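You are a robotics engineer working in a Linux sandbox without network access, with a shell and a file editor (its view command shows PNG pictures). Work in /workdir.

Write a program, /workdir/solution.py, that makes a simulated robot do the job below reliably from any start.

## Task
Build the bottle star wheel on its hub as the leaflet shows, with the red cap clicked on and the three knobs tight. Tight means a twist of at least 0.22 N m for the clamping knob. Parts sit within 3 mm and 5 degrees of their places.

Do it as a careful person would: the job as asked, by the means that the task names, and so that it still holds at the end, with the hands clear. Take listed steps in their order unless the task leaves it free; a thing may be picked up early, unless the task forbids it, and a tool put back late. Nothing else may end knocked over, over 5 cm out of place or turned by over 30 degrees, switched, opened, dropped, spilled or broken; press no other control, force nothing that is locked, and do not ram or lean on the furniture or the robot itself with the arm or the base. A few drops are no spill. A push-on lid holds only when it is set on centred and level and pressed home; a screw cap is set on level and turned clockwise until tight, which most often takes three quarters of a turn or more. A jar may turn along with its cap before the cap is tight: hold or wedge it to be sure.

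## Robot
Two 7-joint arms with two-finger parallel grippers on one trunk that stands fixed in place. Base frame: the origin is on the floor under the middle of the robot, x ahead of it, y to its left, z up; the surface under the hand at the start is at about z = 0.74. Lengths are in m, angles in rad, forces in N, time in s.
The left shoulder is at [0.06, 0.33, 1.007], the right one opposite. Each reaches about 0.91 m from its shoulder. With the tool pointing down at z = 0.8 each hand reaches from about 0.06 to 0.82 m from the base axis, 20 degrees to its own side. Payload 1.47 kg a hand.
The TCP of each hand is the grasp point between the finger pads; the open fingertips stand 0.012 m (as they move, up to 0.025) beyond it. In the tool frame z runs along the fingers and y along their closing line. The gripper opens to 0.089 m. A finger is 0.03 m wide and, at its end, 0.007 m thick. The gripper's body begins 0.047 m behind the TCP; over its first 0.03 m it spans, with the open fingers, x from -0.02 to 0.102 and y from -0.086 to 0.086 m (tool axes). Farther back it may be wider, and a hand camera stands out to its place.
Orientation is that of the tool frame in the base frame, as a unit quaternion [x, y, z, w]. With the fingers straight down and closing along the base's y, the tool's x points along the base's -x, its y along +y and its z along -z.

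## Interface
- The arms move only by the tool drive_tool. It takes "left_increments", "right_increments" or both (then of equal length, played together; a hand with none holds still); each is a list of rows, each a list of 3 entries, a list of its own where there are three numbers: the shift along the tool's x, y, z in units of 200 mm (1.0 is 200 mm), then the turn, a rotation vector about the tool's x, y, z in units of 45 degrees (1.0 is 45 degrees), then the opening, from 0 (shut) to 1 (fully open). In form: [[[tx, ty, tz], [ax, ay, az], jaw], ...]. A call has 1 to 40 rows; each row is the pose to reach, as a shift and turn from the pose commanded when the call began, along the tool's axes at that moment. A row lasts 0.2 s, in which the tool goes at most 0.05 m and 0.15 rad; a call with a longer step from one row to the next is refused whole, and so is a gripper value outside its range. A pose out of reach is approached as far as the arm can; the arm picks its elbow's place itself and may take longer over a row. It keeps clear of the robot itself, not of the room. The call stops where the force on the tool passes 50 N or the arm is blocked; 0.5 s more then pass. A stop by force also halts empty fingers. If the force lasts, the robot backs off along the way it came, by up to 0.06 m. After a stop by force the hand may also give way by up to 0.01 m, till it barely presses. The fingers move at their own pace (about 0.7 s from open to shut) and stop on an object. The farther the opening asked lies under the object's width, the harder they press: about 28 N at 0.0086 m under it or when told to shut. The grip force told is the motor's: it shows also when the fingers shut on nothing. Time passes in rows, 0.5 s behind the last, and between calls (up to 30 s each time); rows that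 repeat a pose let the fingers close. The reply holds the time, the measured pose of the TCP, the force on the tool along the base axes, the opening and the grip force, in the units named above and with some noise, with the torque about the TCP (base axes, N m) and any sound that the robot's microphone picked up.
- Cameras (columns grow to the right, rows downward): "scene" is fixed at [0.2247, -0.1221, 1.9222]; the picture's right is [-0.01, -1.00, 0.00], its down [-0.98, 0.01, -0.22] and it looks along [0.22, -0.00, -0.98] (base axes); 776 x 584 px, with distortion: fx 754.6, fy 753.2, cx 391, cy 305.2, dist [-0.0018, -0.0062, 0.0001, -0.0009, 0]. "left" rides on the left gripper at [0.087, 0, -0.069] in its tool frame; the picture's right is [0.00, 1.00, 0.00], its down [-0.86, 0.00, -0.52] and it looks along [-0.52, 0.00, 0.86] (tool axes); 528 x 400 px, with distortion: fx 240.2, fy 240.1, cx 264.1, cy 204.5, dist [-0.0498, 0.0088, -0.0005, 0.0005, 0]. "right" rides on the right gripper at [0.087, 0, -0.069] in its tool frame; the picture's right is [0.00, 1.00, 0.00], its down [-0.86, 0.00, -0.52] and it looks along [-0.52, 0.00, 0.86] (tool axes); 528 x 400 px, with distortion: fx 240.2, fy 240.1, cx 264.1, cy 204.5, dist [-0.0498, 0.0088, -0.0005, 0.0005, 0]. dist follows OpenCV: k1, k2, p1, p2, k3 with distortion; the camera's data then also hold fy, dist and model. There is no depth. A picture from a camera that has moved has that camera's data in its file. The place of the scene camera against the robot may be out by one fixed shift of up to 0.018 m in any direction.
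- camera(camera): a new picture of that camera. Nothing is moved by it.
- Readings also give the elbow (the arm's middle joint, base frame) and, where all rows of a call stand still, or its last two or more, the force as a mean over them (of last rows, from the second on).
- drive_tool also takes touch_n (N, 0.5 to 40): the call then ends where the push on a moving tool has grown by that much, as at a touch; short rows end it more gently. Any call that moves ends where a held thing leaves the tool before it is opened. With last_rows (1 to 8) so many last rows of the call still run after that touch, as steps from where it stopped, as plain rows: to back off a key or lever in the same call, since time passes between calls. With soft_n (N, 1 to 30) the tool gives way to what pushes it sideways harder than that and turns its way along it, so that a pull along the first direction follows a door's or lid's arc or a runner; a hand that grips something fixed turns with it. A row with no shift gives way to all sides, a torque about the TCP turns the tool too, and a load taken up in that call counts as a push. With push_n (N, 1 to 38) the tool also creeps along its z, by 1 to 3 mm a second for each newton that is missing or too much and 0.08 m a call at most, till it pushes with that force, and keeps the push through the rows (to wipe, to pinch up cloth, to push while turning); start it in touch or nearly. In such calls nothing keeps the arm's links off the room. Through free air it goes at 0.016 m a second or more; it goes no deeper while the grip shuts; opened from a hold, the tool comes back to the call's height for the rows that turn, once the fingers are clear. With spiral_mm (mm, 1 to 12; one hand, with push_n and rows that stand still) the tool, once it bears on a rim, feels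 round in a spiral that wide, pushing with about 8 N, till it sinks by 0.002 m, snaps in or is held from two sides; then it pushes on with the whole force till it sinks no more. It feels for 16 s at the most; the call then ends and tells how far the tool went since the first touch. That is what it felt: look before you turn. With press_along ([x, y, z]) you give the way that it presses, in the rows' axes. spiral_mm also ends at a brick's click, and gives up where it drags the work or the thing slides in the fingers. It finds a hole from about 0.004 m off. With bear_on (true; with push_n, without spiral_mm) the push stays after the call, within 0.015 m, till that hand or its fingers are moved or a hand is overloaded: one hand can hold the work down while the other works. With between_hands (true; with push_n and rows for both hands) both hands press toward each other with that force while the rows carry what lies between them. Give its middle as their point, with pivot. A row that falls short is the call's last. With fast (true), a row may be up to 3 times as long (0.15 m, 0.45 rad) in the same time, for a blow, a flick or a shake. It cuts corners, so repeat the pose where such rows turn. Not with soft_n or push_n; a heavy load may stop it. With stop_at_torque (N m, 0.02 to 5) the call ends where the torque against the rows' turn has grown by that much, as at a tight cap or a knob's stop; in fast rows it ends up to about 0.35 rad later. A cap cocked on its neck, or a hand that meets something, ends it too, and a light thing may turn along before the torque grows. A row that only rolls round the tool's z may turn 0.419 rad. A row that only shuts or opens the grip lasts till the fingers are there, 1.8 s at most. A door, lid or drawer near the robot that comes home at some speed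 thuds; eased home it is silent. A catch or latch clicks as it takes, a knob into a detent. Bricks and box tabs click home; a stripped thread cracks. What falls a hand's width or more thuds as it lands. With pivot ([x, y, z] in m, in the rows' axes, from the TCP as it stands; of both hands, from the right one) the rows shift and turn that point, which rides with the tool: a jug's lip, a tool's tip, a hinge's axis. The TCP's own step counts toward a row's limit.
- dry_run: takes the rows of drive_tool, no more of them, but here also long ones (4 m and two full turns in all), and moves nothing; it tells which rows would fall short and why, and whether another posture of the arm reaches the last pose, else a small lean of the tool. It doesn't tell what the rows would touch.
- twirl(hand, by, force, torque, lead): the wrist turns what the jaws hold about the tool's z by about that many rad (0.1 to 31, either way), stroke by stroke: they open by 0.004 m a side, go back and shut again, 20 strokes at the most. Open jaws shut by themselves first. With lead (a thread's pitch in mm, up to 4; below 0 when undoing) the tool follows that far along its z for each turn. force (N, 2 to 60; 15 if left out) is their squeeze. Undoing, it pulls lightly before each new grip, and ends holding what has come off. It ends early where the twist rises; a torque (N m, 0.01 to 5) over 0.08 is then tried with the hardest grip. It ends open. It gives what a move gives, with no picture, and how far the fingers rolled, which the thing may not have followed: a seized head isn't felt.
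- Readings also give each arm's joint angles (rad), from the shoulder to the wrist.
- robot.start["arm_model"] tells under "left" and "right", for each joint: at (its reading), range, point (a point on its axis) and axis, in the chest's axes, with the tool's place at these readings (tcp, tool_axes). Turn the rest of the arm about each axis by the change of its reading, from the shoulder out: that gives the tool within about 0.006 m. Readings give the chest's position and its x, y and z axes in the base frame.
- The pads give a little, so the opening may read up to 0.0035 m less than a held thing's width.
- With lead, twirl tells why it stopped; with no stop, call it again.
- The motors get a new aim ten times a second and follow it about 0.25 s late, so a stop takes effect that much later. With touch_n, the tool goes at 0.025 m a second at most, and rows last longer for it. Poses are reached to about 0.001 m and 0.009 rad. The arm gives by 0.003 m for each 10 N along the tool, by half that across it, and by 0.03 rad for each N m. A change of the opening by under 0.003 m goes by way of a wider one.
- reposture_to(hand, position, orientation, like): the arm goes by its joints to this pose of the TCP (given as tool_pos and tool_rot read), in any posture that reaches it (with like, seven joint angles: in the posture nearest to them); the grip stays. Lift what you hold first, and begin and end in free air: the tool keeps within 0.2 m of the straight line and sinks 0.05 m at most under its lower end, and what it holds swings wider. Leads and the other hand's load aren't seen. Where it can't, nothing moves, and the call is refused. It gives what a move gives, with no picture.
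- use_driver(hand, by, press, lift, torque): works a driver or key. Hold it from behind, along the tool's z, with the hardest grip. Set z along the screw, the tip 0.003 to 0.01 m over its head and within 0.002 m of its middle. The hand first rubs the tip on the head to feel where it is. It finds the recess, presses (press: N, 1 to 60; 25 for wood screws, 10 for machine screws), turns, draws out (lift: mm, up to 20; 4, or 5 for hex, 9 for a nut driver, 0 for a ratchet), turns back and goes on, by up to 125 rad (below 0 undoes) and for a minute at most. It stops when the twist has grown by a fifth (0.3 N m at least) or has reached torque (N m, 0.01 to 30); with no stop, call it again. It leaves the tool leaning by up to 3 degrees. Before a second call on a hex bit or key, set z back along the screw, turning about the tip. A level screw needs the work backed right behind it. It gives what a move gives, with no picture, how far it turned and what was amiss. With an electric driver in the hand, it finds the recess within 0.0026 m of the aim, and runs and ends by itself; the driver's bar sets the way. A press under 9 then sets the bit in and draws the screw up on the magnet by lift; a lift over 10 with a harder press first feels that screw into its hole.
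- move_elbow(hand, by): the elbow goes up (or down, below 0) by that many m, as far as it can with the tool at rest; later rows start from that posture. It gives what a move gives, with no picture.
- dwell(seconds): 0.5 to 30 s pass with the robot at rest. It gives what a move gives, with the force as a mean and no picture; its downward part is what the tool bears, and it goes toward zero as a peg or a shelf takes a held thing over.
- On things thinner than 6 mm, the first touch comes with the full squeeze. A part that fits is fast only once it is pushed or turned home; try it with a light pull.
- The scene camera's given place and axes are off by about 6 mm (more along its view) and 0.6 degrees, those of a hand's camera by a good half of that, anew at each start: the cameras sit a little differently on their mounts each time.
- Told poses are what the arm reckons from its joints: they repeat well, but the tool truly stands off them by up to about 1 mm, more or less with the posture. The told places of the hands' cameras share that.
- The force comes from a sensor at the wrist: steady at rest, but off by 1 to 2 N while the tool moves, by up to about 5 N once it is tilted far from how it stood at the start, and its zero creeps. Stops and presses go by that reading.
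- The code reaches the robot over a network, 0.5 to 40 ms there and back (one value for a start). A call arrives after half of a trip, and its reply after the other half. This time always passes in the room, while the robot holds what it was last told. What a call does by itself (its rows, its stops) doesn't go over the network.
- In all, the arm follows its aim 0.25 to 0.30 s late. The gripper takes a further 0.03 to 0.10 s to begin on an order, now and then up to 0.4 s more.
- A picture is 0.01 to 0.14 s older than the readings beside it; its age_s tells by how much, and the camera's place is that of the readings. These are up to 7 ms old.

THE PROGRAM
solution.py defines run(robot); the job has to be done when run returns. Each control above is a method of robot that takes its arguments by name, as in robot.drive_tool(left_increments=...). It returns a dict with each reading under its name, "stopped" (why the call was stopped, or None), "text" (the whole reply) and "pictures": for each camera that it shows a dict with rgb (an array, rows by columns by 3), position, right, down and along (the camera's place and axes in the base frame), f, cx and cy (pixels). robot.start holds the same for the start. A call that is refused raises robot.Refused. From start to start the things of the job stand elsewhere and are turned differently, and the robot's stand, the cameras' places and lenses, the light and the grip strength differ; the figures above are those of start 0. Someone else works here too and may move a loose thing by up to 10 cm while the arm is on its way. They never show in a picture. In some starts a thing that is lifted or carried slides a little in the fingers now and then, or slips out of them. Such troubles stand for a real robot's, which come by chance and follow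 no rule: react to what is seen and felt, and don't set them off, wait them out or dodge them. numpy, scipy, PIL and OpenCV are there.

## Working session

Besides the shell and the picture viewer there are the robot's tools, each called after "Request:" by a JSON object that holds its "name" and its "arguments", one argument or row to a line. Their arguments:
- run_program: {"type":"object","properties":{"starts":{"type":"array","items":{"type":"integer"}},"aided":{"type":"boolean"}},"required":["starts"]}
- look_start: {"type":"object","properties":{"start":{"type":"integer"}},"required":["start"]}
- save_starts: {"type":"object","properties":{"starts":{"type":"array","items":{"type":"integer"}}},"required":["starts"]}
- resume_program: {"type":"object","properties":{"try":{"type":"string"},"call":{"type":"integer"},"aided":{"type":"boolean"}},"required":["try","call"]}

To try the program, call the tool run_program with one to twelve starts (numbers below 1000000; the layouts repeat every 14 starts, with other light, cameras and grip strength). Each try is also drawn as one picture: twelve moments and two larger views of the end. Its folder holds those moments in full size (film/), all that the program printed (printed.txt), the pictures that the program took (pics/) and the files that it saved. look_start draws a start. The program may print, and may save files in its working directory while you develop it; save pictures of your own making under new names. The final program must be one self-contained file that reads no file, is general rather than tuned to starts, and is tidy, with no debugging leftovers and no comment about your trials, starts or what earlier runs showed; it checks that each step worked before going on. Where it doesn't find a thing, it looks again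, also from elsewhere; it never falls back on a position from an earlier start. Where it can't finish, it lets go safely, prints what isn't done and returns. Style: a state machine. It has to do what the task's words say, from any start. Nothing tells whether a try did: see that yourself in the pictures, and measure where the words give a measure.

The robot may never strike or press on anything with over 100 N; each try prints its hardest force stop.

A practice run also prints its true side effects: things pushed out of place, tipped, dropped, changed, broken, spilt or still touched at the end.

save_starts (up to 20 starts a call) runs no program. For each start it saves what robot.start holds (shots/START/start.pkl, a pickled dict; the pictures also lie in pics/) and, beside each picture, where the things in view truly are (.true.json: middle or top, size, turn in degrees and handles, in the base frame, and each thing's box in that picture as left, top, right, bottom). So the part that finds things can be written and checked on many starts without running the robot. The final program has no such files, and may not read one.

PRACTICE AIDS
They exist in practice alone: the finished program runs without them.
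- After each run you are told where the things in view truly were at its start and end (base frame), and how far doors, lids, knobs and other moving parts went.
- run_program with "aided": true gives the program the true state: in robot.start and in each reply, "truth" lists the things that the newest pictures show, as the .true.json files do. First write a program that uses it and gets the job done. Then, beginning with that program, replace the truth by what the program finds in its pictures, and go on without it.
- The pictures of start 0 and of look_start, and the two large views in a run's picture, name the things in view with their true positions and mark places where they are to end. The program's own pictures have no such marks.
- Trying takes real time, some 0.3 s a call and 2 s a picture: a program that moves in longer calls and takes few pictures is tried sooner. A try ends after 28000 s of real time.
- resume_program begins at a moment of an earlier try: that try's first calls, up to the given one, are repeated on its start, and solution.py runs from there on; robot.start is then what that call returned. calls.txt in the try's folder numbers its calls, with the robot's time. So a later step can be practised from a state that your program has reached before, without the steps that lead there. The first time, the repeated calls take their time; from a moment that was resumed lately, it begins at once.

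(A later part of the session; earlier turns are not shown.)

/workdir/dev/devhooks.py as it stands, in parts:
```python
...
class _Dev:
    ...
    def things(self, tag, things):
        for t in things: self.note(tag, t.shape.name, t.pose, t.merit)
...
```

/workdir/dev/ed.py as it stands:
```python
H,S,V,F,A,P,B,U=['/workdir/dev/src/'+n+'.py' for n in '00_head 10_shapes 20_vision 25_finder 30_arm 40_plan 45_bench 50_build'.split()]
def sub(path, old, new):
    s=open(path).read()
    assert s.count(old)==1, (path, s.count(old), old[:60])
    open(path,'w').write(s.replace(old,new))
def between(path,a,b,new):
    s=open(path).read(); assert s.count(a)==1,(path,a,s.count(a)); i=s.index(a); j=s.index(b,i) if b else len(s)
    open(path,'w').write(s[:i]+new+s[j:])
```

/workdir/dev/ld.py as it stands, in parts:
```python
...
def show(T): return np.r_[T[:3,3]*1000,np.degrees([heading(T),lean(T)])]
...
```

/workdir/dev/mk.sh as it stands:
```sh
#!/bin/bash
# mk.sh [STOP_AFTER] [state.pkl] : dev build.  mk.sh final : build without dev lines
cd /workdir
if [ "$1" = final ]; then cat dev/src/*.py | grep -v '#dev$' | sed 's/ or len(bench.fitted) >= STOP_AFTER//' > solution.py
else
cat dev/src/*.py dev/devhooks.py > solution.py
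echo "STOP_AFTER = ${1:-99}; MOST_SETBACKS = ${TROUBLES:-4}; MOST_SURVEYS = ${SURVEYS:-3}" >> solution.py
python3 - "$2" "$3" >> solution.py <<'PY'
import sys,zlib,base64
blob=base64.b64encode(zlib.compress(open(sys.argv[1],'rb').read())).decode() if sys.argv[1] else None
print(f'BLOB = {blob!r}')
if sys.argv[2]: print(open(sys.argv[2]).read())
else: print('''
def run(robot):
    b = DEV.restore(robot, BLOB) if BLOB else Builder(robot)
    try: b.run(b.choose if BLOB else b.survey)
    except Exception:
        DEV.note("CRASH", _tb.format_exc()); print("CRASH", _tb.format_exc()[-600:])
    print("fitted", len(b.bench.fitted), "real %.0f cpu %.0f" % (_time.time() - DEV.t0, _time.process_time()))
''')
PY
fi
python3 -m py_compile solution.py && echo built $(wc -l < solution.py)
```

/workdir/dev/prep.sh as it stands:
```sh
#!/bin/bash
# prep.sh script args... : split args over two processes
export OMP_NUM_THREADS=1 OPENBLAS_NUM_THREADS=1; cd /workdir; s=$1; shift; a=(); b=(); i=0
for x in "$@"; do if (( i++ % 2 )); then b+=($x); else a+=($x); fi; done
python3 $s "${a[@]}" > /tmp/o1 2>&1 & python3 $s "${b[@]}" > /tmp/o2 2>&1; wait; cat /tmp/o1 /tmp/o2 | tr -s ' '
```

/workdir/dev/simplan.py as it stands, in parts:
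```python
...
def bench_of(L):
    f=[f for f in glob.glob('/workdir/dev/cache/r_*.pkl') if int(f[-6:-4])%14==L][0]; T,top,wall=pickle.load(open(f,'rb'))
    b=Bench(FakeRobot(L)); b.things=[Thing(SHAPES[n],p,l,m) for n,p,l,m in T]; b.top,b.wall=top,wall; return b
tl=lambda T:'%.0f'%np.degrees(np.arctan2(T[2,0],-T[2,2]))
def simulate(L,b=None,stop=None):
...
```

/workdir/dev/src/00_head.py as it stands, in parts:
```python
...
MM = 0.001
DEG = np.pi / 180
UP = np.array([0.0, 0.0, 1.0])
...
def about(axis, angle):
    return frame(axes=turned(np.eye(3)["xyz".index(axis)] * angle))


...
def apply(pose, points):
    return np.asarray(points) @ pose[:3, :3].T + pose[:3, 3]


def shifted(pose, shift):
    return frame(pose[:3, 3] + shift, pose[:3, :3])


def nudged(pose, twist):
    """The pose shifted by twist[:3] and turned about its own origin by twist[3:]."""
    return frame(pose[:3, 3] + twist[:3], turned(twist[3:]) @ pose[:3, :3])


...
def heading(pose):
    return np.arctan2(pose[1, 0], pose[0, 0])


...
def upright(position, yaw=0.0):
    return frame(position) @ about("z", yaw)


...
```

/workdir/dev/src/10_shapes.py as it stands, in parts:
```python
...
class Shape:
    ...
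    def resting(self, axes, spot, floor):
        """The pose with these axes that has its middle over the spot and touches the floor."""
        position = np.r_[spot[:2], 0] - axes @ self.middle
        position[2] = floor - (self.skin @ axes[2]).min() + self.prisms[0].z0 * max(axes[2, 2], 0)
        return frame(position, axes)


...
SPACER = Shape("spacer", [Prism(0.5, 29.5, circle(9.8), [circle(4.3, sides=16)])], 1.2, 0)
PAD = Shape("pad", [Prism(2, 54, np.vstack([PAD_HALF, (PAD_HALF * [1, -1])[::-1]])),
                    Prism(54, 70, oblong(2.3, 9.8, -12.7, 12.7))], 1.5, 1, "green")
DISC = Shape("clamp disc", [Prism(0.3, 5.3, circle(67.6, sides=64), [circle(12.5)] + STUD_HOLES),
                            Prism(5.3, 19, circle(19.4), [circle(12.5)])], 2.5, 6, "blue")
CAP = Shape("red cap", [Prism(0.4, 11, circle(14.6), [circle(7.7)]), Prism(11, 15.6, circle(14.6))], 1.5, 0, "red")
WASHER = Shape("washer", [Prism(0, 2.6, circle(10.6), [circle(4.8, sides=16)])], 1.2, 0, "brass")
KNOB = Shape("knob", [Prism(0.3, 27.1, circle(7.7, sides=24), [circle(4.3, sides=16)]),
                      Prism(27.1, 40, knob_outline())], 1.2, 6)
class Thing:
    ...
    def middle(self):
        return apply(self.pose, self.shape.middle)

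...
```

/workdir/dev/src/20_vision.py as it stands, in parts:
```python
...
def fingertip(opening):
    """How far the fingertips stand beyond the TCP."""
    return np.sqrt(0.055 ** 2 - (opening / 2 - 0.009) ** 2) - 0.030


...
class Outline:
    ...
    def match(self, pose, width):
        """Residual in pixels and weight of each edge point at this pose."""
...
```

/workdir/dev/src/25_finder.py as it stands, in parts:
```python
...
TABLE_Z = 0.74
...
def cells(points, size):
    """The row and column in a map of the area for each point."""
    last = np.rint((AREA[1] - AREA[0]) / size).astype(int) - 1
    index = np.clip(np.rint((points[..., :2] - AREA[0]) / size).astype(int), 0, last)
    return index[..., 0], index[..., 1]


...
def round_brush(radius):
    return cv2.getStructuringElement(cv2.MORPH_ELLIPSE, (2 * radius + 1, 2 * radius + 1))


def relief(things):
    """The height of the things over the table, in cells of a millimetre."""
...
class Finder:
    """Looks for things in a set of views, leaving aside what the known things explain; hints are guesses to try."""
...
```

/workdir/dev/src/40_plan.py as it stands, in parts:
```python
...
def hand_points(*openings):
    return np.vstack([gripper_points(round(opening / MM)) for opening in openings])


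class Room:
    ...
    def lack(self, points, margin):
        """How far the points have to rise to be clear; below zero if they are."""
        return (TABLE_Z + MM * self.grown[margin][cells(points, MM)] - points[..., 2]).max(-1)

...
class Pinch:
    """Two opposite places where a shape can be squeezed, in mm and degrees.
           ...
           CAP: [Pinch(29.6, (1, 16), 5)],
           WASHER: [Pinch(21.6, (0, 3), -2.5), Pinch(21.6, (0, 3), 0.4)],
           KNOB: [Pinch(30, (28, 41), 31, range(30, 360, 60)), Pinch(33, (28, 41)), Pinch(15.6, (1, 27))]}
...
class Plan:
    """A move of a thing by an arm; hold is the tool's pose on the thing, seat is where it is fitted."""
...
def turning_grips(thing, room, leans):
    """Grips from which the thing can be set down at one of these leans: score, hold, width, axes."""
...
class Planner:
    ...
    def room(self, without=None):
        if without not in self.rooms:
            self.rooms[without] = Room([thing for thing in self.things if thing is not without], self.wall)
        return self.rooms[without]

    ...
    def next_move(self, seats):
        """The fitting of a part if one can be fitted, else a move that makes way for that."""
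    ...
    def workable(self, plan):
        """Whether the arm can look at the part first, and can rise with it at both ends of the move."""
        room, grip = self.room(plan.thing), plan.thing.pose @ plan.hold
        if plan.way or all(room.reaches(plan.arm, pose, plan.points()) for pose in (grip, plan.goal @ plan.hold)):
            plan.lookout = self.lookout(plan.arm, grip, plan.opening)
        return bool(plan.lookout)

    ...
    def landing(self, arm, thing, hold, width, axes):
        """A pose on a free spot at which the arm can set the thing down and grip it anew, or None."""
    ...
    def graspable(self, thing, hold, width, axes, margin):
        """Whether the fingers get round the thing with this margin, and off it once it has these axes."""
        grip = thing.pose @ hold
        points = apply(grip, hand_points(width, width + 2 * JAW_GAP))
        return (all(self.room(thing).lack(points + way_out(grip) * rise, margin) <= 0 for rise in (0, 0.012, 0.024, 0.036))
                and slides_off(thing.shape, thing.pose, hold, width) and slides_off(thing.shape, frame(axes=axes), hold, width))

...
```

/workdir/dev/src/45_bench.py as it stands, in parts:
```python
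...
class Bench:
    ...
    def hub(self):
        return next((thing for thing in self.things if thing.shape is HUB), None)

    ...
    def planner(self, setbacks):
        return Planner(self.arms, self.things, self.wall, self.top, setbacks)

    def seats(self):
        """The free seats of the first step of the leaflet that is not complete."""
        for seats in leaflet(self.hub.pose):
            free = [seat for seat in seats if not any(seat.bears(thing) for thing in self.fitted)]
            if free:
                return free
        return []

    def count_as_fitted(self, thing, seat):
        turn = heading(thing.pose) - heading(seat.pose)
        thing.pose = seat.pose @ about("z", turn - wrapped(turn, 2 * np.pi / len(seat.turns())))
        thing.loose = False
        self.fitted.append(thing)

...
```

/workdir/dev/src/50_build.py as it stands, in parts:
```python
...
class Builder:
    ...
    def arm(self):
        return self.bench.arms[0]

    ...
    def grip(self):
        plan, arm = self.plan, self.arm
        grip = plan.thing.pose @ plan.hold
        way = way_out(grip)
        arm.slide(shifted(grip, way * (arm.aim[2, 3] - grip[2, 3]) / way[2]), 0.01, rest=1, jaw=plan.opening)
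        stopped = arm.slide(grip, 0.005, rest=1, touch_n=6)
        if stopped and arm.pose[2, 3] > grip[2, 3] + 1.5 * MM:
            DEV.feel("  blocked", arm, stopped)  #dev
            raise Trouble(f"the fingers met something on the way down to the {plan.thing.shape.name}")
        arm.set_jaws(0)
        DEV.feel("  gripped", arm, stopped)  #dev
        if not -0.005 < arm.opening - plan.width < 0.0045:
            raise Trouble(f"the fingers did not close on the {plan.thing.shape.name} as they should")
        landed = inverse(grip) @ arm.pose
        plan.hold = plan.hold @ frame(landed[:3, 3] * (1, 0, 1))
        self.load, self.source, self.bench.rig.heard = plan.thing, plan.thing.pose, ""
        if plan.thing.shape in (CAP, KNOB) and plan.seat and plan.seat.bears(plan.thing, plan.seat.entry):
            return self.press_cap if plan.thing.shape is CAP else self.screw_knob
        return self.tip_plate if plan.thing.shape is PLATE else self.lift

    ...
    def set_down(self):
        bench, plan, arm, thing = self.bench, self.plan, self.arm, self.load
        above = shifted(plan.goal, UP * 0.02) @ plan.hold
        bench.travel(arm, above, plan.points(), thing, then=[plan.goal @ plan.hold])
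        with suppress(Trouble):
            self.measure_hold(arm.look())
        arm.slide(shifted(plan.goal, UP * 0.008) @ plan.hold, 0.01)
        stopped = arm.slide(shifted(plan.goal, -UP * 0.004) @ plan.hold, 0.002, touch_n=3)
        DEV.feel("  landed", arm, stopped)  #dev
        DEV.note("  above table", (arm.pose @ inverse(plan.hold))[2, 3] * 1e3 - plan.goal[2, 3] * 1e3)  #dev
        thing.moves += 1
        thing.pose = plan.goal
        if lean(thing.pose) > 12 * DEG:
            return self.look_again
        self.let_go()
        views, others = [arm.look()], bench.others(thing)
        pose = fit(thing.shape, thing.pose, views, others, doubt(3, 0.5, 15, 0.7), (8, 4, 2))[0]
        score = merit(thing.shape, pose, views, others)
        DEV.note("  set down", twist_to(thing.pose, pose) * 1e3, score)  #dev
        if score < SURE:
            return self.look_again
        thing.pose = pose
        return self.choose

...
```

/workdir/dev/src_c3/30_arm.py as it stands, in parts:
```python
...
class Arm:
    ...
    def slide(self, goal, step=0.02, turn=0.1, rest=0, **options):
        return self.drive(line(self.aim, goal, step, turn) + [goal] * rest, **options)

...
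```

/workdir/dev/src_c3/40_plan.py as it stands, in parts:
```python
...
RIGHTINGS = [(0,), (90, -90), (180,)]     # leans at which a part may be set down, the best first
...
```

```bash
cd /workdir; cat > dev/fuzz.py <<'E'
# drop a part at a random place/attitude at its stage of the build and see if the planner can fit it
_n=__name__; __name__='x'; exec(open('/workdir/dev/simplan.py').read()); __name__=_n
import copy
ATT={PAD:[('up',0,0),('face',90,0),('back',90,180),('side',90,70),('side',90,-70)],KNOB:[('up',0,0),('lie',72,0),('inv',180,0)],SPACER:[('up',0,0),('lie',90,0)],
     CAP:[('up',0,0),('lie',90,0),('inv',180,0)],WASHER:[('up',0,0)],DISC:[('up',0,0)]}
def step(b):
    plan=b.planner(0).next_move(b.seats()); t=plan.thing; b.arms.sort(key=lambda a:a is not plan.arm); t.pose=plan.goal
    if plan.seat: b.count_as_fitted(t,plan.seat)
    else: t.moves+=1
    return plan
def drop(b,t,rng,far):
    name,tilt,roll=ATT[t.shape][rng.integers(len(ATT[t.shape]))]
    others=b.others(t); H=cv2.dilate(relief(others),round_brush(1))
    while True:
        spot=b.hub.middle[:2]+rng.uniform(-1,1,2)*(0.2,far)
        axes=(upright(0,rng.uniform(0,6.3))@about('y',tilt*DEG)@about('z',roll*DEG))[:3,:3]
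        pose=t.shape.resting(axes,spot,TABLE_Z); sk=apply(pose,t.shape.dense); under=H[cells(sk,MM)]
        if not b.top[cells(sk,Finder.CELL)].all(): continue
        if under.max()==0: where='table'; break
        if under.max()-np.percentile(under,25)<0.001: pose=shifted(pose,UP*under.max()); where='on%.0f'%(under.max()*1e3); break
    t.pose=pose; t.moves=0; return '%s %s %s d(%.0f,%.0f) yaw %.0f'%(t.shape.name,name,where,*(spot-b.hub.middle[:2])*1e3,heading(pose)/DEG)
for arg in sys.argv[1:]:
    L,seed=map(int,arg.split(':')); rng=np.random.default_rng(seed*100+L); b=bench_of(L); n=0; bad=0; T0=time.time()
    for t in b.things:
        if t.loose: t.pose=nudged(t.pose,np.r_[rng.normal(0,0.8*MM,3),rng.normal(0,0.4*DEG,3)])
    try:
      while b.seats():
        shape=b.seats()[0].shape; parts=[t for t in b.things if t.loose and t.shape is shape]
        if not parts: break
        if len(parts)==1 and shape in ATT and shape is not DISC:
            for k in range(3):
                c=copy.copy(b); c.things=[copy.copy(t) for t in b.things]; c.fitted=[c.things[b.things.index(t)] for t in b.fitted]; c.arms=b.arms[:]
                t=c.things[b.things.index(parts[0])]; d=drop(c,t,rng,0.25); n+=1
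                try:
                    for m in range(9):
                        step(c)
                        if not t.loose: break
                    else: print(L,'LOOP',d); bad+=1
                except Trouble: print(L,'FAIL',d,'after',m,show(t.pose).round()); bad+=1
        step(b)
    except Trouble as e: print(L,'BASE FAIL',e,[show(t.pose).round() for t in parts])
    print(L,'done',n,bad,'%.0fs'%(time.time()-T0),flush=True)
E
time timeout 570 dev/prep.sh dev/fuzz.py $(for L in 0 1 2 3 4 5 6 7 8 9 10 11 12 13; do echo $L:1; done)
```

```text
0 FAIL red cap inv table d(146,-204) yaw 125 after 0 [ 676. -354. 756. 125. 180.]
0 FAIL washer up on8 d(-189,9) yaw -23 after 0 [ 341. -141. 748. -23. 0.]
0 FAIL washer up table d(179,-73) yaw 141 after 0 [ 709. -223. 740. 141. 0.]
0 FAIL washer up table d(123,5) yaw 50 after 0 [ 653. -145. 740. 50. 0.]
0 done 24 4 42s
2 FAIL red cap inv table d(34,188) yaw -141 after 0 [ 563. 139. 756. -141. 180.]
2 FAIL red cap inv table d(14,-98) yaw 22 after 0 [ 544. -147. 756. 22. 180.]
2 FAIL washer up table d(-86,89) yaw 4 after 0 [443. 40. 740. 4. 0.]
2 FAIL washer up on126 d(-7,-2) yaw 44 after 0 [522. -51. 866. 44. 0.]
2 FAIL knob lie table d(153,46) yaw 96 after 0 [684. -22. 747. 96. 72.]
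2 done 18 5 39s
4 FAIL pad side table d(136,-65) yaw -97 after 0 [ 631. -210. 755. -97. 90.]
4 FAIL red cap inv table d(-50,-190) yaw -57 after 0 [ 480. -340. 756. -57. 180.]
4 FAIL washer up on7 d(-182,-176) yaw 35 after 0 [ 347. -326. 747. 35. 0.]
4 done 18 3 39s
6 FAIL spacer lie table d(-96,-44) yaw 118 after 0 [ 491. -257. 750. 118. 90.]
6 FAIL spacer lie table d(-126,11) yaw -120 after 0 [ 462. -176. 750. -120. 90.]
6 FAIL pad back table d(189,239) yaw 166 after 0 [747. 13. 750. 166. 90.]
6 FAIL red cap inv table d(50,-187) yaw 146 after 1 [ 630. -386. 756. 146. 180.]
6 FAIL red cap inv table d(-98,217) yaw -114 after 0 [ 482. 18. 756. -114. 180.]
6 FAIL washer up table d(197,241) yaw 153 after 0 [777. 41. 740. 153. 0.]
6 FAIL knob lie table d(-29,118) yaw -40 after 0 [536. -69. 747. -40. 72.]
6 done 24 7 59s
8 FAIL pad side table d(-16,177) yaw -83 after 1 [529. 123. 755. -83. 90.]
8 FAIL pad side table d(-23,-117) yaw 105 after 2 [ 590. -158. 755. 105. 90.]
8 FAIL red cap lie table d(106,56) yaw -141 after 0 [ 691. 11. 754. -141. 90.]
8 FAIL red cap inv table d(-103,233) yaw -47 after 1 [476. 182. 756. -47. 180.]
8 FAIL washer up table d(143,22) yaw 19 after 0 [723. -28. 740. 19. 0.]
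8 FAIL washer up table d(-93,67) yaw 36 after 0 [487. 17. 740. 36. 0.]
8 done 18 6 74s
10 FAIL red cap inv table d(-16,-138) yaw 51 after 2 [ 514. -187. 756. 51. 180.]
10 FAIL red cap inv table d(-3,154) yaw -22 after 0 [527. 104. 756. -22. 180.]
10 FAIL washer up table d(125,-66) yaw -153 after 0 [ 655. -115. 740. -153. 0.]
10 FAIL washer up on7 d(-183,226) yaw 87 after 0 [347. 177. 747. 87. 0.]
10 done 21 4 90s
12 FAIL spacer lie table d(123,73) yaw -141 after 0 [ 765. -67. 750. -141. 90.]
12 FAIL pad side table d(85,126) yaw -27 after 0 [731. 7. 755. -27. 90.]
12 FAIL red cap inv on89 d(52,-82) yaw 99 after 0 [ 682. -232. 845. 99. 180.]
12 FAIL red cap inv table d(-68,164) yaw -57 after 0 [563. 14. 756. -57. 180.]
12 done 30 4 56s
1 FAIL red cap inv table d(-159,81) yaw 12 after 2 [ 369. -168. 756. 12. 180.]
1 done 18 1 72s
3 FAIL pad side table d(118,176) yaw -85 after 0 [613. 22. 755. -85. 90.]
3 FAIL pad side table d(129,-85) yaw 96 after 2 [ 693. -232. 755. 96. 90.]
3 FAIL red cap inv table d(122,183) yaw 94 after 0 [652. 33. 756. 94. 180.]
3 FAIL knob up table d(156,3) yaw 40 after 0 [ 686. -147. 740. 40. 0.]
3 done 18 4 42s
5 FAIL washer up table d(133,-9) yaw 37 after 0 [713. -10. 740. 37. 0.]
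5 FAIL knob inv table d(166,-7) yaw 31 after 0 [746. -8. 780. 31. 180.]
5 done 24 2 37s
7 FAIL red cap inv on94 d(-49,-1) yaw 167 after 0 [481. -50. 850. 167. 180.]
7 FAIL washer up table d(196,-56) yaw -84 after 1 [ 726. -106. 740. -84. 0.]
7 done 21 2 39s
9 FAIL red cap inv table d(45,128) yaw -107 after 0 [ 575. 128. 756. -107. 180.]
9 FAIL red cap inv table d(-62,-175) yaw -100 after 1 [ 468. -176. 756. -100. 180.]
9 FAIL washer up table d(122,182) yaw -65 after 0 [652. 182. 740. -65. 0.]
9 FAIL washer up on94 d(-47,21) yaw 145 after 0 [483. 21. 834. 145. 0.]
9 done 15 4 61s
11 FAIL spacer lie table d(141,105) yaw 34 after 0 [609. -3. 750. 34. 90.]
11 FAIL washer up on17 d(53,234) yaw 31 after 0 [533. 134. 757. 31. 0.]
11 FAIL washer up table d(-89,-55) yaw 22 after 0 [ 391. -155. 740. 22. 0.]
11 done 18 3 24s
13 FAIL red cap inv table d(-7,-208) yaw 43 after 2 [ 573. -407. 756. 43. 180.]
13 FAIL red cap inv table d(113,57) yaw 147 after 0 [ 694. -142. 756. 147. 180.]
13 FAIL red cap inv table d(65,-167) yaw 113 after 2 [ 645. -367. 756. 113. 180.]
13 FAIL washer up table d(-111,-42) yaw 167 after 0 [ 470. -241. 740. 167. 0.]
13 FAIL washer up table d(177,-79) yaw 56 after 0 [ 757. -278. 740. 56. 0.]
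13 FAIL knob lie table d(125,96) yaw 32 after 0 [ 689. -113. 747. 32. 72.]
13 done 18 6 83s
real	6m38.815s
user	12m24.344s
sys	0m8.516s
```

```bash
cd /workdir
python3 - <<'E'
import glob,re,numpy as np
for d in sorted(glob.glob('runs/01[67]*')+glob.glob('runs/020*')):
    try: L=open(d+'/log.txt').read().split('\n')
    except OSError: continue
    cur='';out=[]
    for l in L:
        if ' PLAN ' in l: cur=' '.join(l.split()[4:6])[:9]
        m=re.match(r'(\d+) \d+ +(hold|seen|swivel) .*?\[([^\]]*)\]',l)
        if m:
            v=np.array(m.group(3).split(),float)
            if np.linalg.norm(v[:3])>(2.0 if m.group(2)=='hold' else 4) or (m.group(2)=='hold' and np.linalg.norm(v[3:5])>60): out.append(f'{m.group(1)}:{m.group(2)}:{cur}{v.round().astype(int).tolist()}'.replace(' ',''))
        if 'TROUBLE' in l: out.append(l.split()[0]+':!'+l.split('TROUBLE')[1][:32])
    print(d[5:],' '.join(out[:14]))
E
```

```text
016_start16 120:seen:knob[406[0,2,-4,-9,-30,-17] 122:seen:knob[406[1,-1,4,15,20,5] 170:hold:spacer[[3,0,-5,-4,-44,6] 175:hold:spacer[[1,0,3,3,148,2] 211:hold:spacer[2[2,0,-1,-4,10,0] 344:hold:pad[436.[2,0,1,20,-3,-9] 415:! the fingers did not close on th 447:! the washer does not sit on its  459:! the fingers did not close on th 475:hold:washer[3[-5,0,5,1,-26,-1] 486:! the right arm did not arrive: s 500:hold:washer[3[-1,0,-1,0,-66,1] 502:hold:washer[3[-5,0,4,2,-10,-2] 513:! the right arm did not arrive: s
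016_start18 291:! the pad was held up or lost on 
016_start19 162:hold:spacer[4[2,0,-1,-1,21,0] 375:! the fingers did not close on th 387:! the fingers did not close on th 399:! the fingers did not close on th 411:! the fingers did not close on th 423:! the fingers did not close on th 435:! the fingers did not close on th 447:! the fingers did not close on th 459:! the fingers did not close on th 471:! the fingers did not close on th 483:! the fingers did not close on th 495:! the fingers did not close on th 507:! the fingers did not close on th 521:! the fingers did not close on th
017_start15 
017_start16 
017_start18 
017_start19 529:! the knob did not stay where it  542:! the fingers met something on th 555:! the fingers met something on th 568:! the fingers met something on th
017_start20 
020_start42 391:! there is no way to fit a pad  483:! there is no way to fit a pad  575:! there is no way to fit a pad 
020_start45 473:hold:redcap[-1,0,1,-1,-83,-14]
020_start47 567:hold:knob[[0,1,-1,3,-72,4]
020_start49 522:! there is no way to fit a pad  734:! there is no way to fit a pad  946:! there is no way to fit a pad 
020_start50 
020_start52 358:hold:pad[395.[-2,1,0,-12,-27,-1] 456:hold:clampdis[0,0,-5,1,9,-4] 472:! the clamp disc does not go onto 506:hold:clampdis[0,0,-5,-4,4,-37] 521:! the clamp disc does not go onto 674:hold:knob[[-3,-2,0,4,-64,52] 758:hold:knob[463[2,-2,3,-13,117,61] 761:hold:knob[463[-6,0,4,-3,-40,17] 846:hold:knob[[3,0,-3,2,116,-15]
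020_start54 139:swivel:starplat[4,0,0,2,0,-2] 170:hold:spacer[4[1,0,-2,0,-40,-3] 194:hold:spacer[[-1,0,3,-8,181,27] 384:! the right arm did not arrive: t 395:! the right arm did not arrive: t 408:! the right arm did not arrive: t 449:hold:pad[534.[2,0,1,3,24,0] 469:! the right arm did not arrive: t 480:! the right arm did not arrive: t 493:! the right arm did not arrive: t 545:! the right arm did not arrive: t 558:! the right arm did not arrive: t 571:! the right arm did not arrive: t 582:! the right arm did not arrive: t
```

```bash
cd /workdir; awk '$1>=283 && $1<=312' runs/016_start18/log.txt | cut -c1-250 | head -16; awk '$1>=745 && $1<=775' runs/020_start52/log.txt | grep -v '==' | cut -c1-200 | head -24
```

```text
284 491   hold [ 0.04 -1.53 0.59 23.24 11.58 -12.41] [0.8]
284 491   hub [ 0.4 -0.28 0.34 -0.68 1.56 -4.48] 0.408
289 499   inserted [528.1 -73.8 862.6] F [-1.5 -0.4 4.5] Tq [-0.09 0.12 -0.04] op 7.5 28.3 None
289 499   short [ 0.31 0.22 3.03 0.7 0.03 -1.58]
290 516     TEXT drive_tool ['the right tool went since the first touch: [-0.0006, 0.0009, -0.0006]'] ['the right tool went since the first touch']
290 516   spiral [527.5 -73. 861.8] F [-0.9 -3.4 9.4] Tq [-0.17 0.19 -0.12] op 7.5 28.4 short
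290 516   short [-0.29 1.02 2.23 -6. -2.58 32.27]
291 518   carry [525. -71.4 915.4] F [ 0.2 0.1 -0.3] Tq [ 0.02 -0.02 -0.01] op 7.5 28.1 short
291 518 TROUBLE the pad was held up or lost on its way
291 518 == recover
291 518 == give_up
749 1409 small knob [463.4 116.2 753.2 -78.3 90. ] 0.394
749 1409 PLAN right knob [463.4 116.2 753.2 -78.3 90. ] -> [444. 112. 740. -8.1 0. ] table w 33 droop 0 tool [ 421.8 107.6 770.7 -168.3 150. ] tilt -30
753 1425   seen [ 0.26 1.36 2.23 124.42 -1.16 23.88] 0.473
756 1430   gripped [422.49 105.92 771.92] F [-0.1 -1.1 0. ] Tq [ 0.12 -0.02 0.07] op 34.0 28.0 None
758 1432   hold [ 1.82 -1.57 3. -12.94 116.64 61.39] [0.67 0.7 0.61 0.68 0.34 0.33 0.69]
761 1442   hold [ -6.4 -0.23 4.29 -3.1 -40.32 17.46] [0.34 0.28 0.33 0.34 0.48 0.43 0.43]
763 1445   landed [431.89 125.22 787.42] F [ 0.2 -1. -0.4] Tq [0.08 0.01 0.09] op 34.0 28.0 None
763 1445   above table -3.97
767 1448   set down [ -4.5 0.3 -0.16 0.08 -2.87 -54.01] 0.188
774 1458 reposture right [ 0.34 0.43 0.58 1.82 -0.33 0.79 0.2 ] [ 0.69 0.15 0. 1.52 0.13 1.58 -2.28]
```

```bash
cd /workdir; cat > /tmp/d.py <<'E'
_n=__name__; __name__='x'; exec(open('/workdir/dev/simplan.py').read())
b=bench_of(9); b=simulate(9,b,CAP)
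t=[t for t in b.things if t.shape is CAP][0]; t.moves=0
for tilt in (180,90):
  t.pose=CAP.resting(about('y',tilt*DEG)[:3,:3],b.hub.middle[:2]+(-0.06,-0.19),TABLE_Z); P=b.planner(0); room=P.room(t)
  for leans in RIGHTINGS[:2]:
    grips=sorted(turning_grips(t,room,leans),key=lambda g:-g[0]); print(tilt,leans,len(grips))
    for s,hold,width,axes in grips[:60:10]:
        G=t.pose@hold; pl=Plan(b.arms[0],t,hold,width,t.pose)
        print(round(s,1),show(G).round(),tl(G),P.graspable(t,hold,width,axes,2),[P.workable(Plan(a,t,hold,width,t.pose)) for a in b.arms],[P.landing(a,t,hold,width,axes) is not None for a in b.arms], '%.1f'%(1e3*room.lack(apply(G,hand_points(width)),2)))
E
python3 /tmp/d.py
```

```text
9 R:knob[0>0 w33 tilt 0>-0 [ 59 -10] to [ 68 -18]] R:knob[0>0 w30 tilt 0>-0 [42 -6] to [ 41 -18]] L:pad[0>0 w25 tilt 0>-0 [42  5] to [39 22]] R:plate(D55 psi60) L:plate(D55 psi-60) 15 7s
180 (0,) 0
180 (90, -90) 0
90 (0,) 1
-3.0 [ 491. -190.  771.   -0.  150.] -30 False [True, False] [True, True] -0.2
90 (90, -90) 48
14.9 [ 470. -190.  769. -180.  180.] -0 True [True, True] [True, True] -4.4
12.4 [ 475. -185.  776.  176.  159.] 15 False [True, True] [True, True] -3.4
9.4 [ 477. -190.  772.   -0.  150.] -30 True [True, False] [True, True] -2.9
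4.3 [ 470. -184.  777. -172.  147.] -30 True [True, True] [True, True] -3.3
-4.0 [ 474. -196.  777.   15.  133.] -45 False [True, False] [True, True] 2.6
```

```bash
cd /workdir; python3 - <<'E'
exec(open('/workdir/dev/ed.py').read())
sub(P,"Pinch(21.6, (0, 3), 0.4)]","Pinch(21.6, (0, 3), 3)]")
sub(U,'''        stopped = arm.slide(grip, 0.005, rest=1, touch_n=6)
''','''        stopped = arm.slide(grip, 0.005, rest=1, touch_n=6)
        if plan.thing.shape is WASHER and plan.hold[2, 3] > fingertip(plan.width) and not stopped:
            arm.slide(shifted(grip, -UP * 0.006), 0.001, touch_n=3)     # it lies flat: down to what it lies on
''')
sub(U,"stopped = arm.slide(shifted(plan.goal, -UP * 0.004) @ plan.hold, 0.002, touch_n=3)","stopped = arm.slide(shifted(plan.goal, -UP * 0.01) @ plan.hold, 0.002, touch_n=3)")
E
dev/mk.sh; time dev/prep.sh dev/simplan.py 0 1 2 3 4 5 6 7 8 9 10 11 12 13 | sed -E 's/ \[[-0-9 ]*\] to \[[-0-9 ]*\]//g; s/[RL]:[a-z]+\[0>0 w[0-9]+ tilt 0>-0\]/./g'
```

```text
built 2276
0 . R:plate(D55 psi-60) R:plate(D55 psi60) L:pad[63>0 w20 tilt -18>45] . R:knob[71>90 w33 tilt 19>-0] R:knob[90>0 w33 tilt -30>60] R:knob[137>90 w16 tilt 32>-15] R:knob[90>0 w33 tilt 45>-45] 26 11s
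2 . . R:plate(D55 psi-60) L:plate(D55 psi60) R:pad[90>0 w8 tilt 45>-45] 22 9s
4 . . R:plate(D55 psi-60) R:plate(D55 psi-60) . . 23 9s
6 . . R:plate(D55 psi60) R:spacer[90>90 w20 tilt -0>-0] R:spacer[90>0 w20 tilt 60>-30] R:plate(D55 psi60) . . . 26 12s
8 . . R:plate(D0 psi180)<14s> R:plate(D55 psi60) . . 23 23s
10 . . L:knob[180>90 w16 tilt -45>45] . R:plate(D55 psi60) L:plate(D55 psi-60) R:knob[90>90 w16 tilt 15>15] R:knob[90>0 w33 tilt -30>60] R:knob[180>90 w16 tilt -45>45] R:knob[90>0 w33 tilt 45>-45] R:knob[90>0 w33 tilt 45>-45] 28 13s
12 . R:pad[0>0 w20 tilt -15>-15] R:plate(D0 psi-60) . . . . R:spacer[90>90 w20 tilt 0>-0] R:spacer[90>0 w20 tilt 60>-30] R:plate(D55 psi60) . . 29 20s
1 . . R:plate(D55 psi60) R:plate(D55 psi60) R:pad[90>0 w25 tilt -30>60] . . 24 10s
3 R:spacer[0>0 w20 tilt -0>-0] . . . R:plate(D55 psi-60) R:plate(D55 psi60) . . 25 12s
5 . R:knob[180>90 w16 tilt 60>-30] L:plate(D55 psi60) R:plate(D55 psi-60) . R:knob[90>0 w33 tilt 45>-45] 23 10s
7 . . R:knob[90>90 w16 tilt 0>-0] L:plate(D55 psi60) R:plate(D55 psi60) L:pad[85>0 w16 tilt 55>-30] R:knob[90>0 w30 tilt 45>-45] 24 9s
9 . . . R:plate(D55 psi60) L:plate(D55 psi-60) 22 11s
11 . . R:plate(D55 psi-60) L:plate(D55 psi60) L:pad[0>0 w25 tilt 15>15] 22 10s
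13 . . R:plate(D55 psi-60) R:plate(D55 psi-60) R:pad[90>0 w16 tilt -30>60] . . 24 11s
real	1m38.725s
user	2m47.677s
sys	0m4.027s
```

Request:
{"name": "run_program", "arguments": {
  "starts": [56,63,68,51,53,55,44]
}}

```text
start 56: the program ran to its end; ended at 1362 s after 782 calls; force stops 1, the hardest at 51 N; side effects: none; picture: runs/021_start56/film.png
truly, at the start (base frame, m): star plate middle [0.575, 0.12, 0.764], turned -82.0 degrees; star plate middle [0.563, -0.515, 0.759], turned 3.0 degrees; pocket pad middle [0.294, 0.261, 0.775], turned 25.0 degrees; pocket pad middle [0.412, 0.122, 0.775], turned 61.0 degrees; pocket pad middle [0.662, -0.117, 0.775], turned -179.0 degrees; pocket pad middle [0.379, 0.335, 0.775], turned -129.0 degrees; pocket pad middle [0.534, 0.349, 0.775], turned 40.0 degrees; pocket pad middle [0.338, 0.136, 0.764], turned -10.0 degrees; spacer middle [0.412, -0.121, 0.755], turned 177.0 degrees; brass washer middle [0.33, -0.067, 0.759], turned -90.0 degrees; spacer middle [0.433, -0.279, 0.755], turned 146.0 degrees; brass washer middle [0.33, -0.12, 0.759], turned -90.0 degrees; spacer middle [0.42, -0.042, 0.755], turned -51.0 degrees; brass washer middle [0.33, -0.173, 0.759], turned -90.0 degrees; clamp disc middle [0.408, -0.548, 0.75], turned -76.0 degrees; clamping knob middle [0.638, -0.048, 0.76], turned -178.0 degrees
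truly, at the end (base frame, m): star plate middle [0.53, -0.15, 0.781], turned -90.0 degrees; star plate middle [0.53, -0.15, 0.823], turned 30.0 degrees; pocket pad middle [0.53, -0.08, 0.81], turned 91.0 degrees; pocket pad middle [0.59, -0.115, 0.81], turned 31.0 degrees; pocket pad middle [0.59, -0.186, 0.81], turned -32.0 degrees; pocket pad middle [0.469, -0.184, 0.81], turned -149.0 degrees; pocket pad middle [0.469, -0.115, 0.81], turned 151.0 degrees; pocket pad middle [0.529, -0.22, 0.81], turned -89.0 degrees; brass washer middle [0.33, -0.12, 0.759], turned -90.0 degrees; brass washer middle [0.33, -0.173, 0.759], turned -90.0 degrees; clamp disc middle [0.53, -0.15, 0.839], turned -90.0 degrees; clamping knob middle [0.625, -0.302, 0.756], turned -150.0 degrees; clamping knob middle [0.505, -0.316, 0.753], turned -86.0 degrees; clamping knob middle [0.527, -0.364, 0.766], turned -156.0 degrees; shaft cap middle [0.294, -0.353, 0.753], turned 39.0 degrees
Setback: the right arm did not arrive: stopped in row 15 (right hand): the force on the tool passed its limit at 51 N (the readings are from after the stop); the commanded pose is now the measured one.
Setback: the knob does not show in the fingers.
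Setback: the right arm did not arrive: there is no way there.
Setback: there is no way to fit a pad.
Setback: the hand met something over the red cap.
Setback: the left arm did not arrive: it fell short.
Not fitted: 1 x red cap, 3 x washer, 3 x knob
fitted 12 real 1089 cpu 192

start 63: the program ran to its end; ended at 1701 s after 790 calls; force stops 0; side effects: none; picture: runs/021_start63/film.png
truly, at the start (base frame, m): star plate middle [0.575, 0.22, 0.764], turned -82.0 degrees; star plate middle [0.565, -0.415, 0.759], turned 67.0 degrees; pocket pad middle [0.537, 0.389, 0.775], turned -28.0 degrees; pocket pad middle [0.392, 0.13, 0.775], turned 118.0 degrees; pocket pad middle [0.285, 0.016, 0.775], turned 42.0 degrees; pocket pad middle [0.394, 0.187, 0.775], turned 146.0 degrees; pocket pad middle [0.375, 0.201, 0.755], turned -180.0 degrees; pocket pad middle [0.366, 0.456, 0.775], turned 115.0 degrees; spacer middle [0.287, 0.246, 0.755], turned -170.0 degrees; brass washer middle [0.33, 0.033, 0.759], turned -90.0 degrees; spacer middle [0.437, -0.029, 0.755], turned -56.0 degrees; brass washer middle [0.33, -0.02, 0.759], turned -90.0 degrees; spacer middle [0.471, 0.072, 0.755], turned 128.0 degrees; brass washer middle [0.33, -0.073, 0.759], turned -90.0 degrees; clamp disc middle [0.453, -0.407, 0.75], turned -68.0 degrees; clamping knob middle [0.667, -0.092, 0.756], turned -107.0 degrees
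truly, at the end (base frame, m): star plate middle [0.53, -0.05, 0.781], turned -90.0 degrees; star plate middle [0.53, -0.05, 0.823], turned 90.0 degrees; pocket pad middle [0.469, -0.085, 0.81], turned -150.0 degrees; pocket pad middle [0.59, -0.015, 0.81], turned 31.0 degrees; pocket pad middle [0.53, 0.02, 0.81], turned 91.0 degrees; pocket pad middle [0.469, -0.015, 0.81], turned 150.0 degrees; pocket pad middle [0.59, -0.085, 0.81], turned -30.0 degrees; pocket pad middle [0.53, -0.12, 0.81], turned -90.0 degrees; brass washer middle [0.509, -0.086, 0.836], turned -85.0 degrees; brass washer middle [0.509, -0.013, 0.836], turned -76.0 degrees; brass washer middle [0.572, -0.05, 0.836], turned -116.0 degrees; clamp disc middle [0.53, -0.05, 0.839], turned -90.0 degrees; clamping knob middle [0.509, -0.086, 0.858], turned 25.0 degrees; clamping knob middle [0.572, -0.05, 0.858], turned -90.0 degrees; clamping knob middle [0.509, -0.013, 0.858], turned -94.0 degrees; shaft cap middle [0.53, -0.05, 0.858], turned -64.0 degrees
Setback: the right arm did not arrive: stopped in row 8 (right hand): the held thing left the tool; the commanded pose is now the measured one.
Setback: the spacer is not where it was.
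Setback: the washer is not where it was.
Setback: the washer is not where it was.
The star wheel is built.
fitted 19 real 1293 cpu 117

start 68: the program ran to its end; ended at 1986 s after 956 calls; force stops 0; side effects: none; picture: runs/021_start68/film.png
truly, at the start (base frame, m): star plate middle [0.675, 0.12, 0.764], turned -82.0 degrees; star plate middle [0.68, -0.531, 0.757], turned 143.0 degrees; pocket pad middle [0.728, 0.272, 0.775], turned -11.0 degrees; pocket pad middle [0.512, -0.071, 0.775], turned 75.0 degrees; pocket pad middle [0.502, -0.131, 0.775], turned 149.0 degrees; pocket pad middle [0.424, 0.333, 0.775], turned -62.0 degrees; pocket pad middle [0.499, 0.002, 0.775], turned -160.0 degrees; pocket pad middle [0.758, -0.093, 0.775], turned 68.0 degrees; spacer middle [0.663, 0.276, 0.755], turned 90.0 degrees; brass washer middle [0.43, -0.067, 0.759], turned -90.0 degrees; spacer middle [0.477, -0.023, 0.749], turned -87.0 degrees; brass washer middle [0.43, -0.12, 0.759], turned -90.0 degrees; spacer middle [0.655, 0.33, 0.755], turned 45.0 degrees; brass washer middle [0.43, -0.173, 0.759], turned -90.0 degrees; clamp disc middle [0.49, -0.584, 0.75], turned 71.0 degrees; clamping knob middle [0.506, 0.096, 0.76], turned -96.0 degrees
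truly, at the end (base frame, m): star plate middle [0.63, -0.15, 0.781], turned -30.0 degrees; star plate middle [0.63, -0.15, 0.823], turned 150.0 degrees; pocket pad middle [0.63, -0.22, 0.81], turned -89.0 degrees; pocket pad middle [0.69, -0.115, 0.81], turned 30.0 degrees; pocket pad middle [0.569, -0.116, 0.81], turned 150.0 degrees; pocket pad middle [0.69, -0.186, 0.81], turned -30.0 degrees; pocket pad middle [0.569, -0.186, 0.81], turned -150.0 degrees; pocket pad middle [0.629, -0.08, 0.81], turned 91.0 degrees; brass washer middle [0.609, -0.187, 0.836], turned -105.0 degrees; brass washer middle [0.609, -0.114, 0.836], turned -93.0 degrees; brass washer middle [0.672, -0.15, 0.836], turned -101.0 degrees; clamp disc middle [0.63, -0.15, 0.839], turned 90.0 degrees; clamping knob middle [0.609, -0.114, 0.858], turned -153.0 degrees; clamping knob middle [0.609, -0.186, 0.858], turned -34.0 degrees; clamping knob middle [0.672, -0.15, 0.858], turned 152.0 degrees; shaft cap middle [0.63, -0.15, 0.858], turned -84.0 degrees
Setback: reposture_to was refused: it found no way there; nothing moved.
Setback: reposture_to was refused: it found no way there; nothing moved.
Setback: reposture_to was refused: it found no way there; nothing moved.
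Setback: reposture_to was refused: it found no way there; nothing moved.
Setback: reposture_to was refused: it found no way there; nothing moved.
Setback: there is no way to fit a spacer.
The star wheel is built.
fitted 19 real 1439 cpu 147

start 51: the program ran to its end; ended at 702 s after 410 calls; force stops 0; side effects: none; picture: runs/021_start51/film.png
truly, at the start (base frame, m): star plate middle [0.552, 0.386, 0.757], turned -178.0 degrees; star plate middle [0.531, -0.268, 0.764], turned -176.0 degrees; pocket pad middle [0.396, 0.558, 0.775], turned -145.0 degrees; pocket pad middle [0.417, 0.049, 0.775], turned 45.0 degrees; pocket pad middle [0.293, 0.296, 0.775], turned -46.0 degrees; pocket pad middle [0.408, 0.172, 0.775], turned 42.0 degrees; pocket pad middle [0.288, 0.367, 0.775], turned 55.0 degrees; pocket pad middle [0.492, 0.207, 0.775], turned -120.0 degrees; spacer middle [0.574, 0.152, 0.755], turned 147.0 degrees; brass washer middle [0.33, 0.083, 0.759], turned -90.0 degrees; spacer middle [0.341, 0.478, 0.755], turned 139.0 degrees; brass washer middle [0.33, 0.03, 0.759], turned -90.0 degrees; spacer middle [0.281, 0.175, 0.755], turned 135.0 degrees; brass washer middle [0.33, -0.023, 0.759], turned -90.0 degrees; clamp disc middle [0.334, -0.397, 0.75], turned -177.0 degrees; clamping knob middle [0.424, -0.058, 0.76], turned 115.0 degrees
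truly, at the end (base frame, m): star plate middle [0.543, 0.459, 0.746], turned -178.0 degrees; star plate middle [0.53, 0.0, 0.781], turned 150.0 degrees; pocket pad middle [0.396, 0.558, 0.775], turned -145.0 degrees; pocket pad middle [0.39, 0.22, 0.775], turned 74.0 degrees; pocket pad middle [0.293, 0.296, 0.775], turned -46.0 degrees; pocket pad middle [0.408, 0.172, 0.775], turned 42.0 degrees; pocket pad middle [0.288, 0.367, 0.775], turned 55.0 degrees; pocket pad middle [0.492, 0.207, 0.775], turned -120.0 degrees; spacer middle [0.574, 0.152, 0.755], turned 147.0 degrees; brass washer middle [0.33, 0.083, 0.759], turned -90.0 degrees; spacer middle [0.572, 0.0, 0.802], turned 125.0 degrees; brass washer middle [0.33, 0.03, 0.759], turned -90.0 degrees; spacer middle [0.281, 0.175, 0.755], turned 135.0 degrees; brass washer middle [0.33, -0.023, 0.759], turned -90.0 degrees; clamping knob middle [0.462, -0.177, 0.76], turned 55.0 degrees; clamping knob middle [0.354, -0.124, 0.768], turned -73.0 degrees
Setback: the left camera could not be set up.
Setback: the star plate was held up or lost on its way.
Setback: there is no way to fit a spacer.
Not fitted: 1 x star plate, 1 x clamp disc, 1 x red cap, 6 x pad, 2 x spacer, 3 x washer, 3 x knob
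fitted 2 real 591 cpu 107

start 53: the program ran to its end; ended at 888 s after 469 calls; force stops 0; side effects: none; picture: runs/021_start53/film.png
truly, at the start (base frame, m): star plate middle [0.483, 0.165, 0.764], turned -4.0 degrees; star plate middle [0.503, -0.281, 0.762], turned 102.0 degrees; pocket pad middle [0.338, 0.392, 0.775], turned 98.0 degrees; pocket pad middle [0.223, 0.206, 0.775], turned -175.0 degrees; pocket pad middle [0.432, 0.017, 0.775], turned -27.0 degrees; pocket pad middle [0.26, 0.414, 0.775], turned 177.0 degrees; pocket pad middle [0.34, 0.169, 0.775], turned -50.0 degrees; pocket pad middle [0.466, 0.375, 0.775], turned -10.0 degrees; spacer middle [0.26, 0.051, 0.763], turned 9.0 degrees; brass washer middle [0.28, -0.017, 0.759], turned -90.0 degrees; spacer middle [0.229, 0.28, 0.755], turned 133.0 degrees; brass washer middle [0.28, -0.07, 0.759], turned -90.0 degrees; spacer middle [0.239, -0.181, 0.755], turned -120.0 degrees; brass washer middle [0.28, -0.123, 0.759], turned -90.0 degrees; clamp disc middle [0.406, -0.558, 0.75], turned -98.0 degrees; clamping knob middle [0.336, 0.116, 0.76], turned 171.0 degrees
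truly, at the end (base frame, m): star plate middle [0.483, 0.165, 0.764], turned -4.0 degrees; star plate middle [0.48, -0.1, 0.781], turned 90.0 degrees; pocket pad middle [0.338, 0.392, 0.775], turned 98.0 degrees; pocket pad middle [0.223, 0.206, 0.775], turned -175.0 degrees; pocket pad middle [0.355, -0.248, 0.775], turned -26.0 degrees; pocket pad middle [0.26, 0.414, 0.775], turned 177.0 degrees; pocket pad middle [0.34, 0.169, 0.775], turned -50.0 degrees; pocket pad middle [0.466, 0.375, 0.775], turned -10.0 degrees; spacer middle [0.522, -0.1, 0.802], turned 3.0 degrees; brass washer middle [0.28, -0.017, 0.759], turned -90.0 degrees; spacer middle [0.229, 0.28, 0.755], turned 133.0 degrees; brass washer middle [0.28, -0.07, 0.759], turned -90.0 degrees; spacer middle [0.459, -0.064, 0.802], turned -113.0 degrees; brass washer middle [0.28, -0.123, 0.759], turned -90.0 degrees; clamp disc middle [0.406, -0.558, 0.75], turned -98.0 degrees; clamping knob middle [0.336, 0.116, 0.76], turned 171.0 degrees
Setback: the star plate was held up or lost on its way.
Setback: the star plate was held up or lost on its way.
Setback: the right arm did not arrive: it fell short.
Setback: there is no way to fit a spacer.
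Not fitted: 1 x star plate, 1 x clamp disc, 1 x red cap, 6 x pad, 1 x spacer, 3 x washer, 3 x knob
fitted 3 real 834 cpu 211

start 55: the program ran to its end; ended at 729 s after 400 calls; force stops 0; side effects: none; picture: runs/021_start55/film.png
truly, at the start (base frame, m): star plate middle [0.625, 0.07, 0.764], turned -82.0 degrees; star plate middle [0.536, -0.608, 0.75], turned -148.0 degrees; pocket pad middle [0.391, 0.329, 0.775], turned 66.0 degrees; pocket pad middle [0.458, -0.02, 0.775], turned 26.0 degrees; pocket pad middle [0.598, 0.231, 0.775], turned 10.0 degrees; pocket pad middle [0.468, 0.043, 0.775], turned 43.0 degrees; pocket pad middle [0.324, 0.14, 0.75], turned -21.0 degrees; pocket pad middle [0.523, 0.364, 0.775], turned -41.0 degrees; spacer middle [0.414, 0.129, 0.759], turned -97.0 degrees; brass washer middle [0.38, -0.117, 0.759], turned -90.0 degrees; spacer middle [0.685, -0.221, 0.755], turned -114.0 degrees; brass washer middle [0.38, -0.17, 0.759], turned -90.0 degrees; spacer middle [0.61, -0.322, 0.755], turned 42.0 degrees; brass washer middle [0.38, -0.223, 0.759], turned -90.0 degrees; clamp disc middle [0.446, -0.556, 0.75], turned -66.0 degrees; clamping knob middle [0.537, -0.378, 0.76], turned 14.0 degrees
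truly, at the end (base frame, m): star plate middle [0.58, -0.2, 0.781], turned -90.0 degrees; star plate middle [0.581, -0.2, 0.823], turned -150.0 degrees; pocket pad middle [0.391, 0.329, 0.775], turned 66.0 degrees; pocket pad middle [0.641, -0.165, 0.81], turned 30.0 degrees; pocket pad middle [0.52, -0.165, 0.81], turned 151.0 degrees; pocket pad middle [0.581, -0.13, 0.81], turned 91.0 degrees; pocket pad middle [0.324, 0.14, 0.75], turned -21.0 degrees; pocket pad middle [0.523, 0.364, 0.775], turned -41.0 degrees; brass washer middle [0.38, -0.117, 0.759], turned -90.0 degrees; brass washer middle [0.38, -0.17, 0.759], turned -90.0 degrees; brass washer middle [0.38, -0.223, 0.759], turned -90.0 degrees; clamp disc middle [0.446, -0.556, 0.75], turned -66.0 degrees; clamping knob middle [0.466, -0.103, 0.76], turned -16.0 degrees; clamping knob middle [0.669, -0.342, 0.76], turned 84.0 degrees; shaft cap middle [0.724, -0.304, 0.748], turned -132.0 degrees
Setback: the right arm did not arrive: there is no way there.
Setback: the hand met something over the pad.
Setback: the hand met something over the pad.
Setback: the hand met something over the pad.
Setback: the right arm did not arrive: it fell short.
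Setback: the hand met something over the pad.
Not fitted: 1 x clamp disc, 1 x red cap, 3 x pad, 3 x washer, 3 x knob
fitted 8 real 636 cpu 101

start 44: the program ran to its end; ended at 1421 s after 634 calls; force stops 0; side effects: none; picture: runs/021_start44/film.png
truly, at the start (base frame, m): star plate middle [0.575, 0.22, 0.764], turned -82.0 degrees; star plate middle [0.577, -0.253, 0.762], turned 175.0 degrees; pocket pad middle [0.519, 0.428, 0.775], turned -29.0 degrees; pocket pad middle [0.394, 0.126, 0.775], turned -5.0 degrees; pocket pad middle [0.521, 0.042, 0.775], turned 18.0 degrees; pocket pad middle [0.465, 0.286, 0.751], turned 52.0 degrees; pocket pad middle [0.421, 0.457, 0.775], turned 107.0 degrees; pocket pad middle [0.415, 0.082, 0.775], turned -113.0 degrees; spacer middle [0.385, 0.203, 0.755], turned 87.0 degrees; brass washer middle [0.33, 0.033, 0.759], turned -90.0 degrees; spacer middle [0.295, 0.156, 0.755], turned -125.0 degrees; brass washer middle [0.33, -0.02, 0.759], turned -90.0 degrees; spacer middle [0.415, -0.265, 0.755], turned 146.0 degrees; brass washer middle [0.33, -0.073, 0.759], turned -90.0 degrees; clamp disc middle [0.517, -0.57, 0.75], turned -28.0 degrees; clamping knob middle [0.406, -0.05, 0.76], turned -68.0 degrees
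truly, at the end (base frame, m): star plate middle [0.53, -0.05, 0.823], turned -90.0 degrees; star plate middle [0.53, -0.05, 0.781], turned -150.0 degrees; pocket pad middle [0.469, -0.085, 0.81], turned -150.0 degrees; pocket pad middle [0.469, -0.015, 0.81], turned 150.0 degrees; pocket pad middle [0.53, 0.02, 0.81], turned 90.0 degrees; pocket pad middle [0.59, -0.085, 0.81], turned -29.0 degrees; pocket pad middle [0.53, -0.12, 0.81], turned -90.0 degrees; pocket pad middle [0.591, -0.016, 0.81], turned 30.0 degrees; brass washer middle [0.509, -0.086, 0.836], turned -102.0 degrees; brass washer middle [0.509, -0.014, 0.836], turned -93.0 degrees; brass washer middle [0.572, -0.05, 0.836], turned -124.0 degrees; clamp disc middle [0.53, -0.05, 0.839], turned -30.0 degrees; clamping knob middle [0.509, -0.013, 0.858], turned -93.0 degrees; clamping knob middle [0.572, -0.05, 0.858], turned 30.0 degrees; clamping knob middle [0.509, -0.086, 0.858], turned -157.0 degrees; shaft cap middle [0.53, -0.05, 0.858], turned 118.0 degrees
Setback: the fingers did not close on the spacer as they should.
The star wheel is built.
fitted 19 real 1129 cpu 86
```

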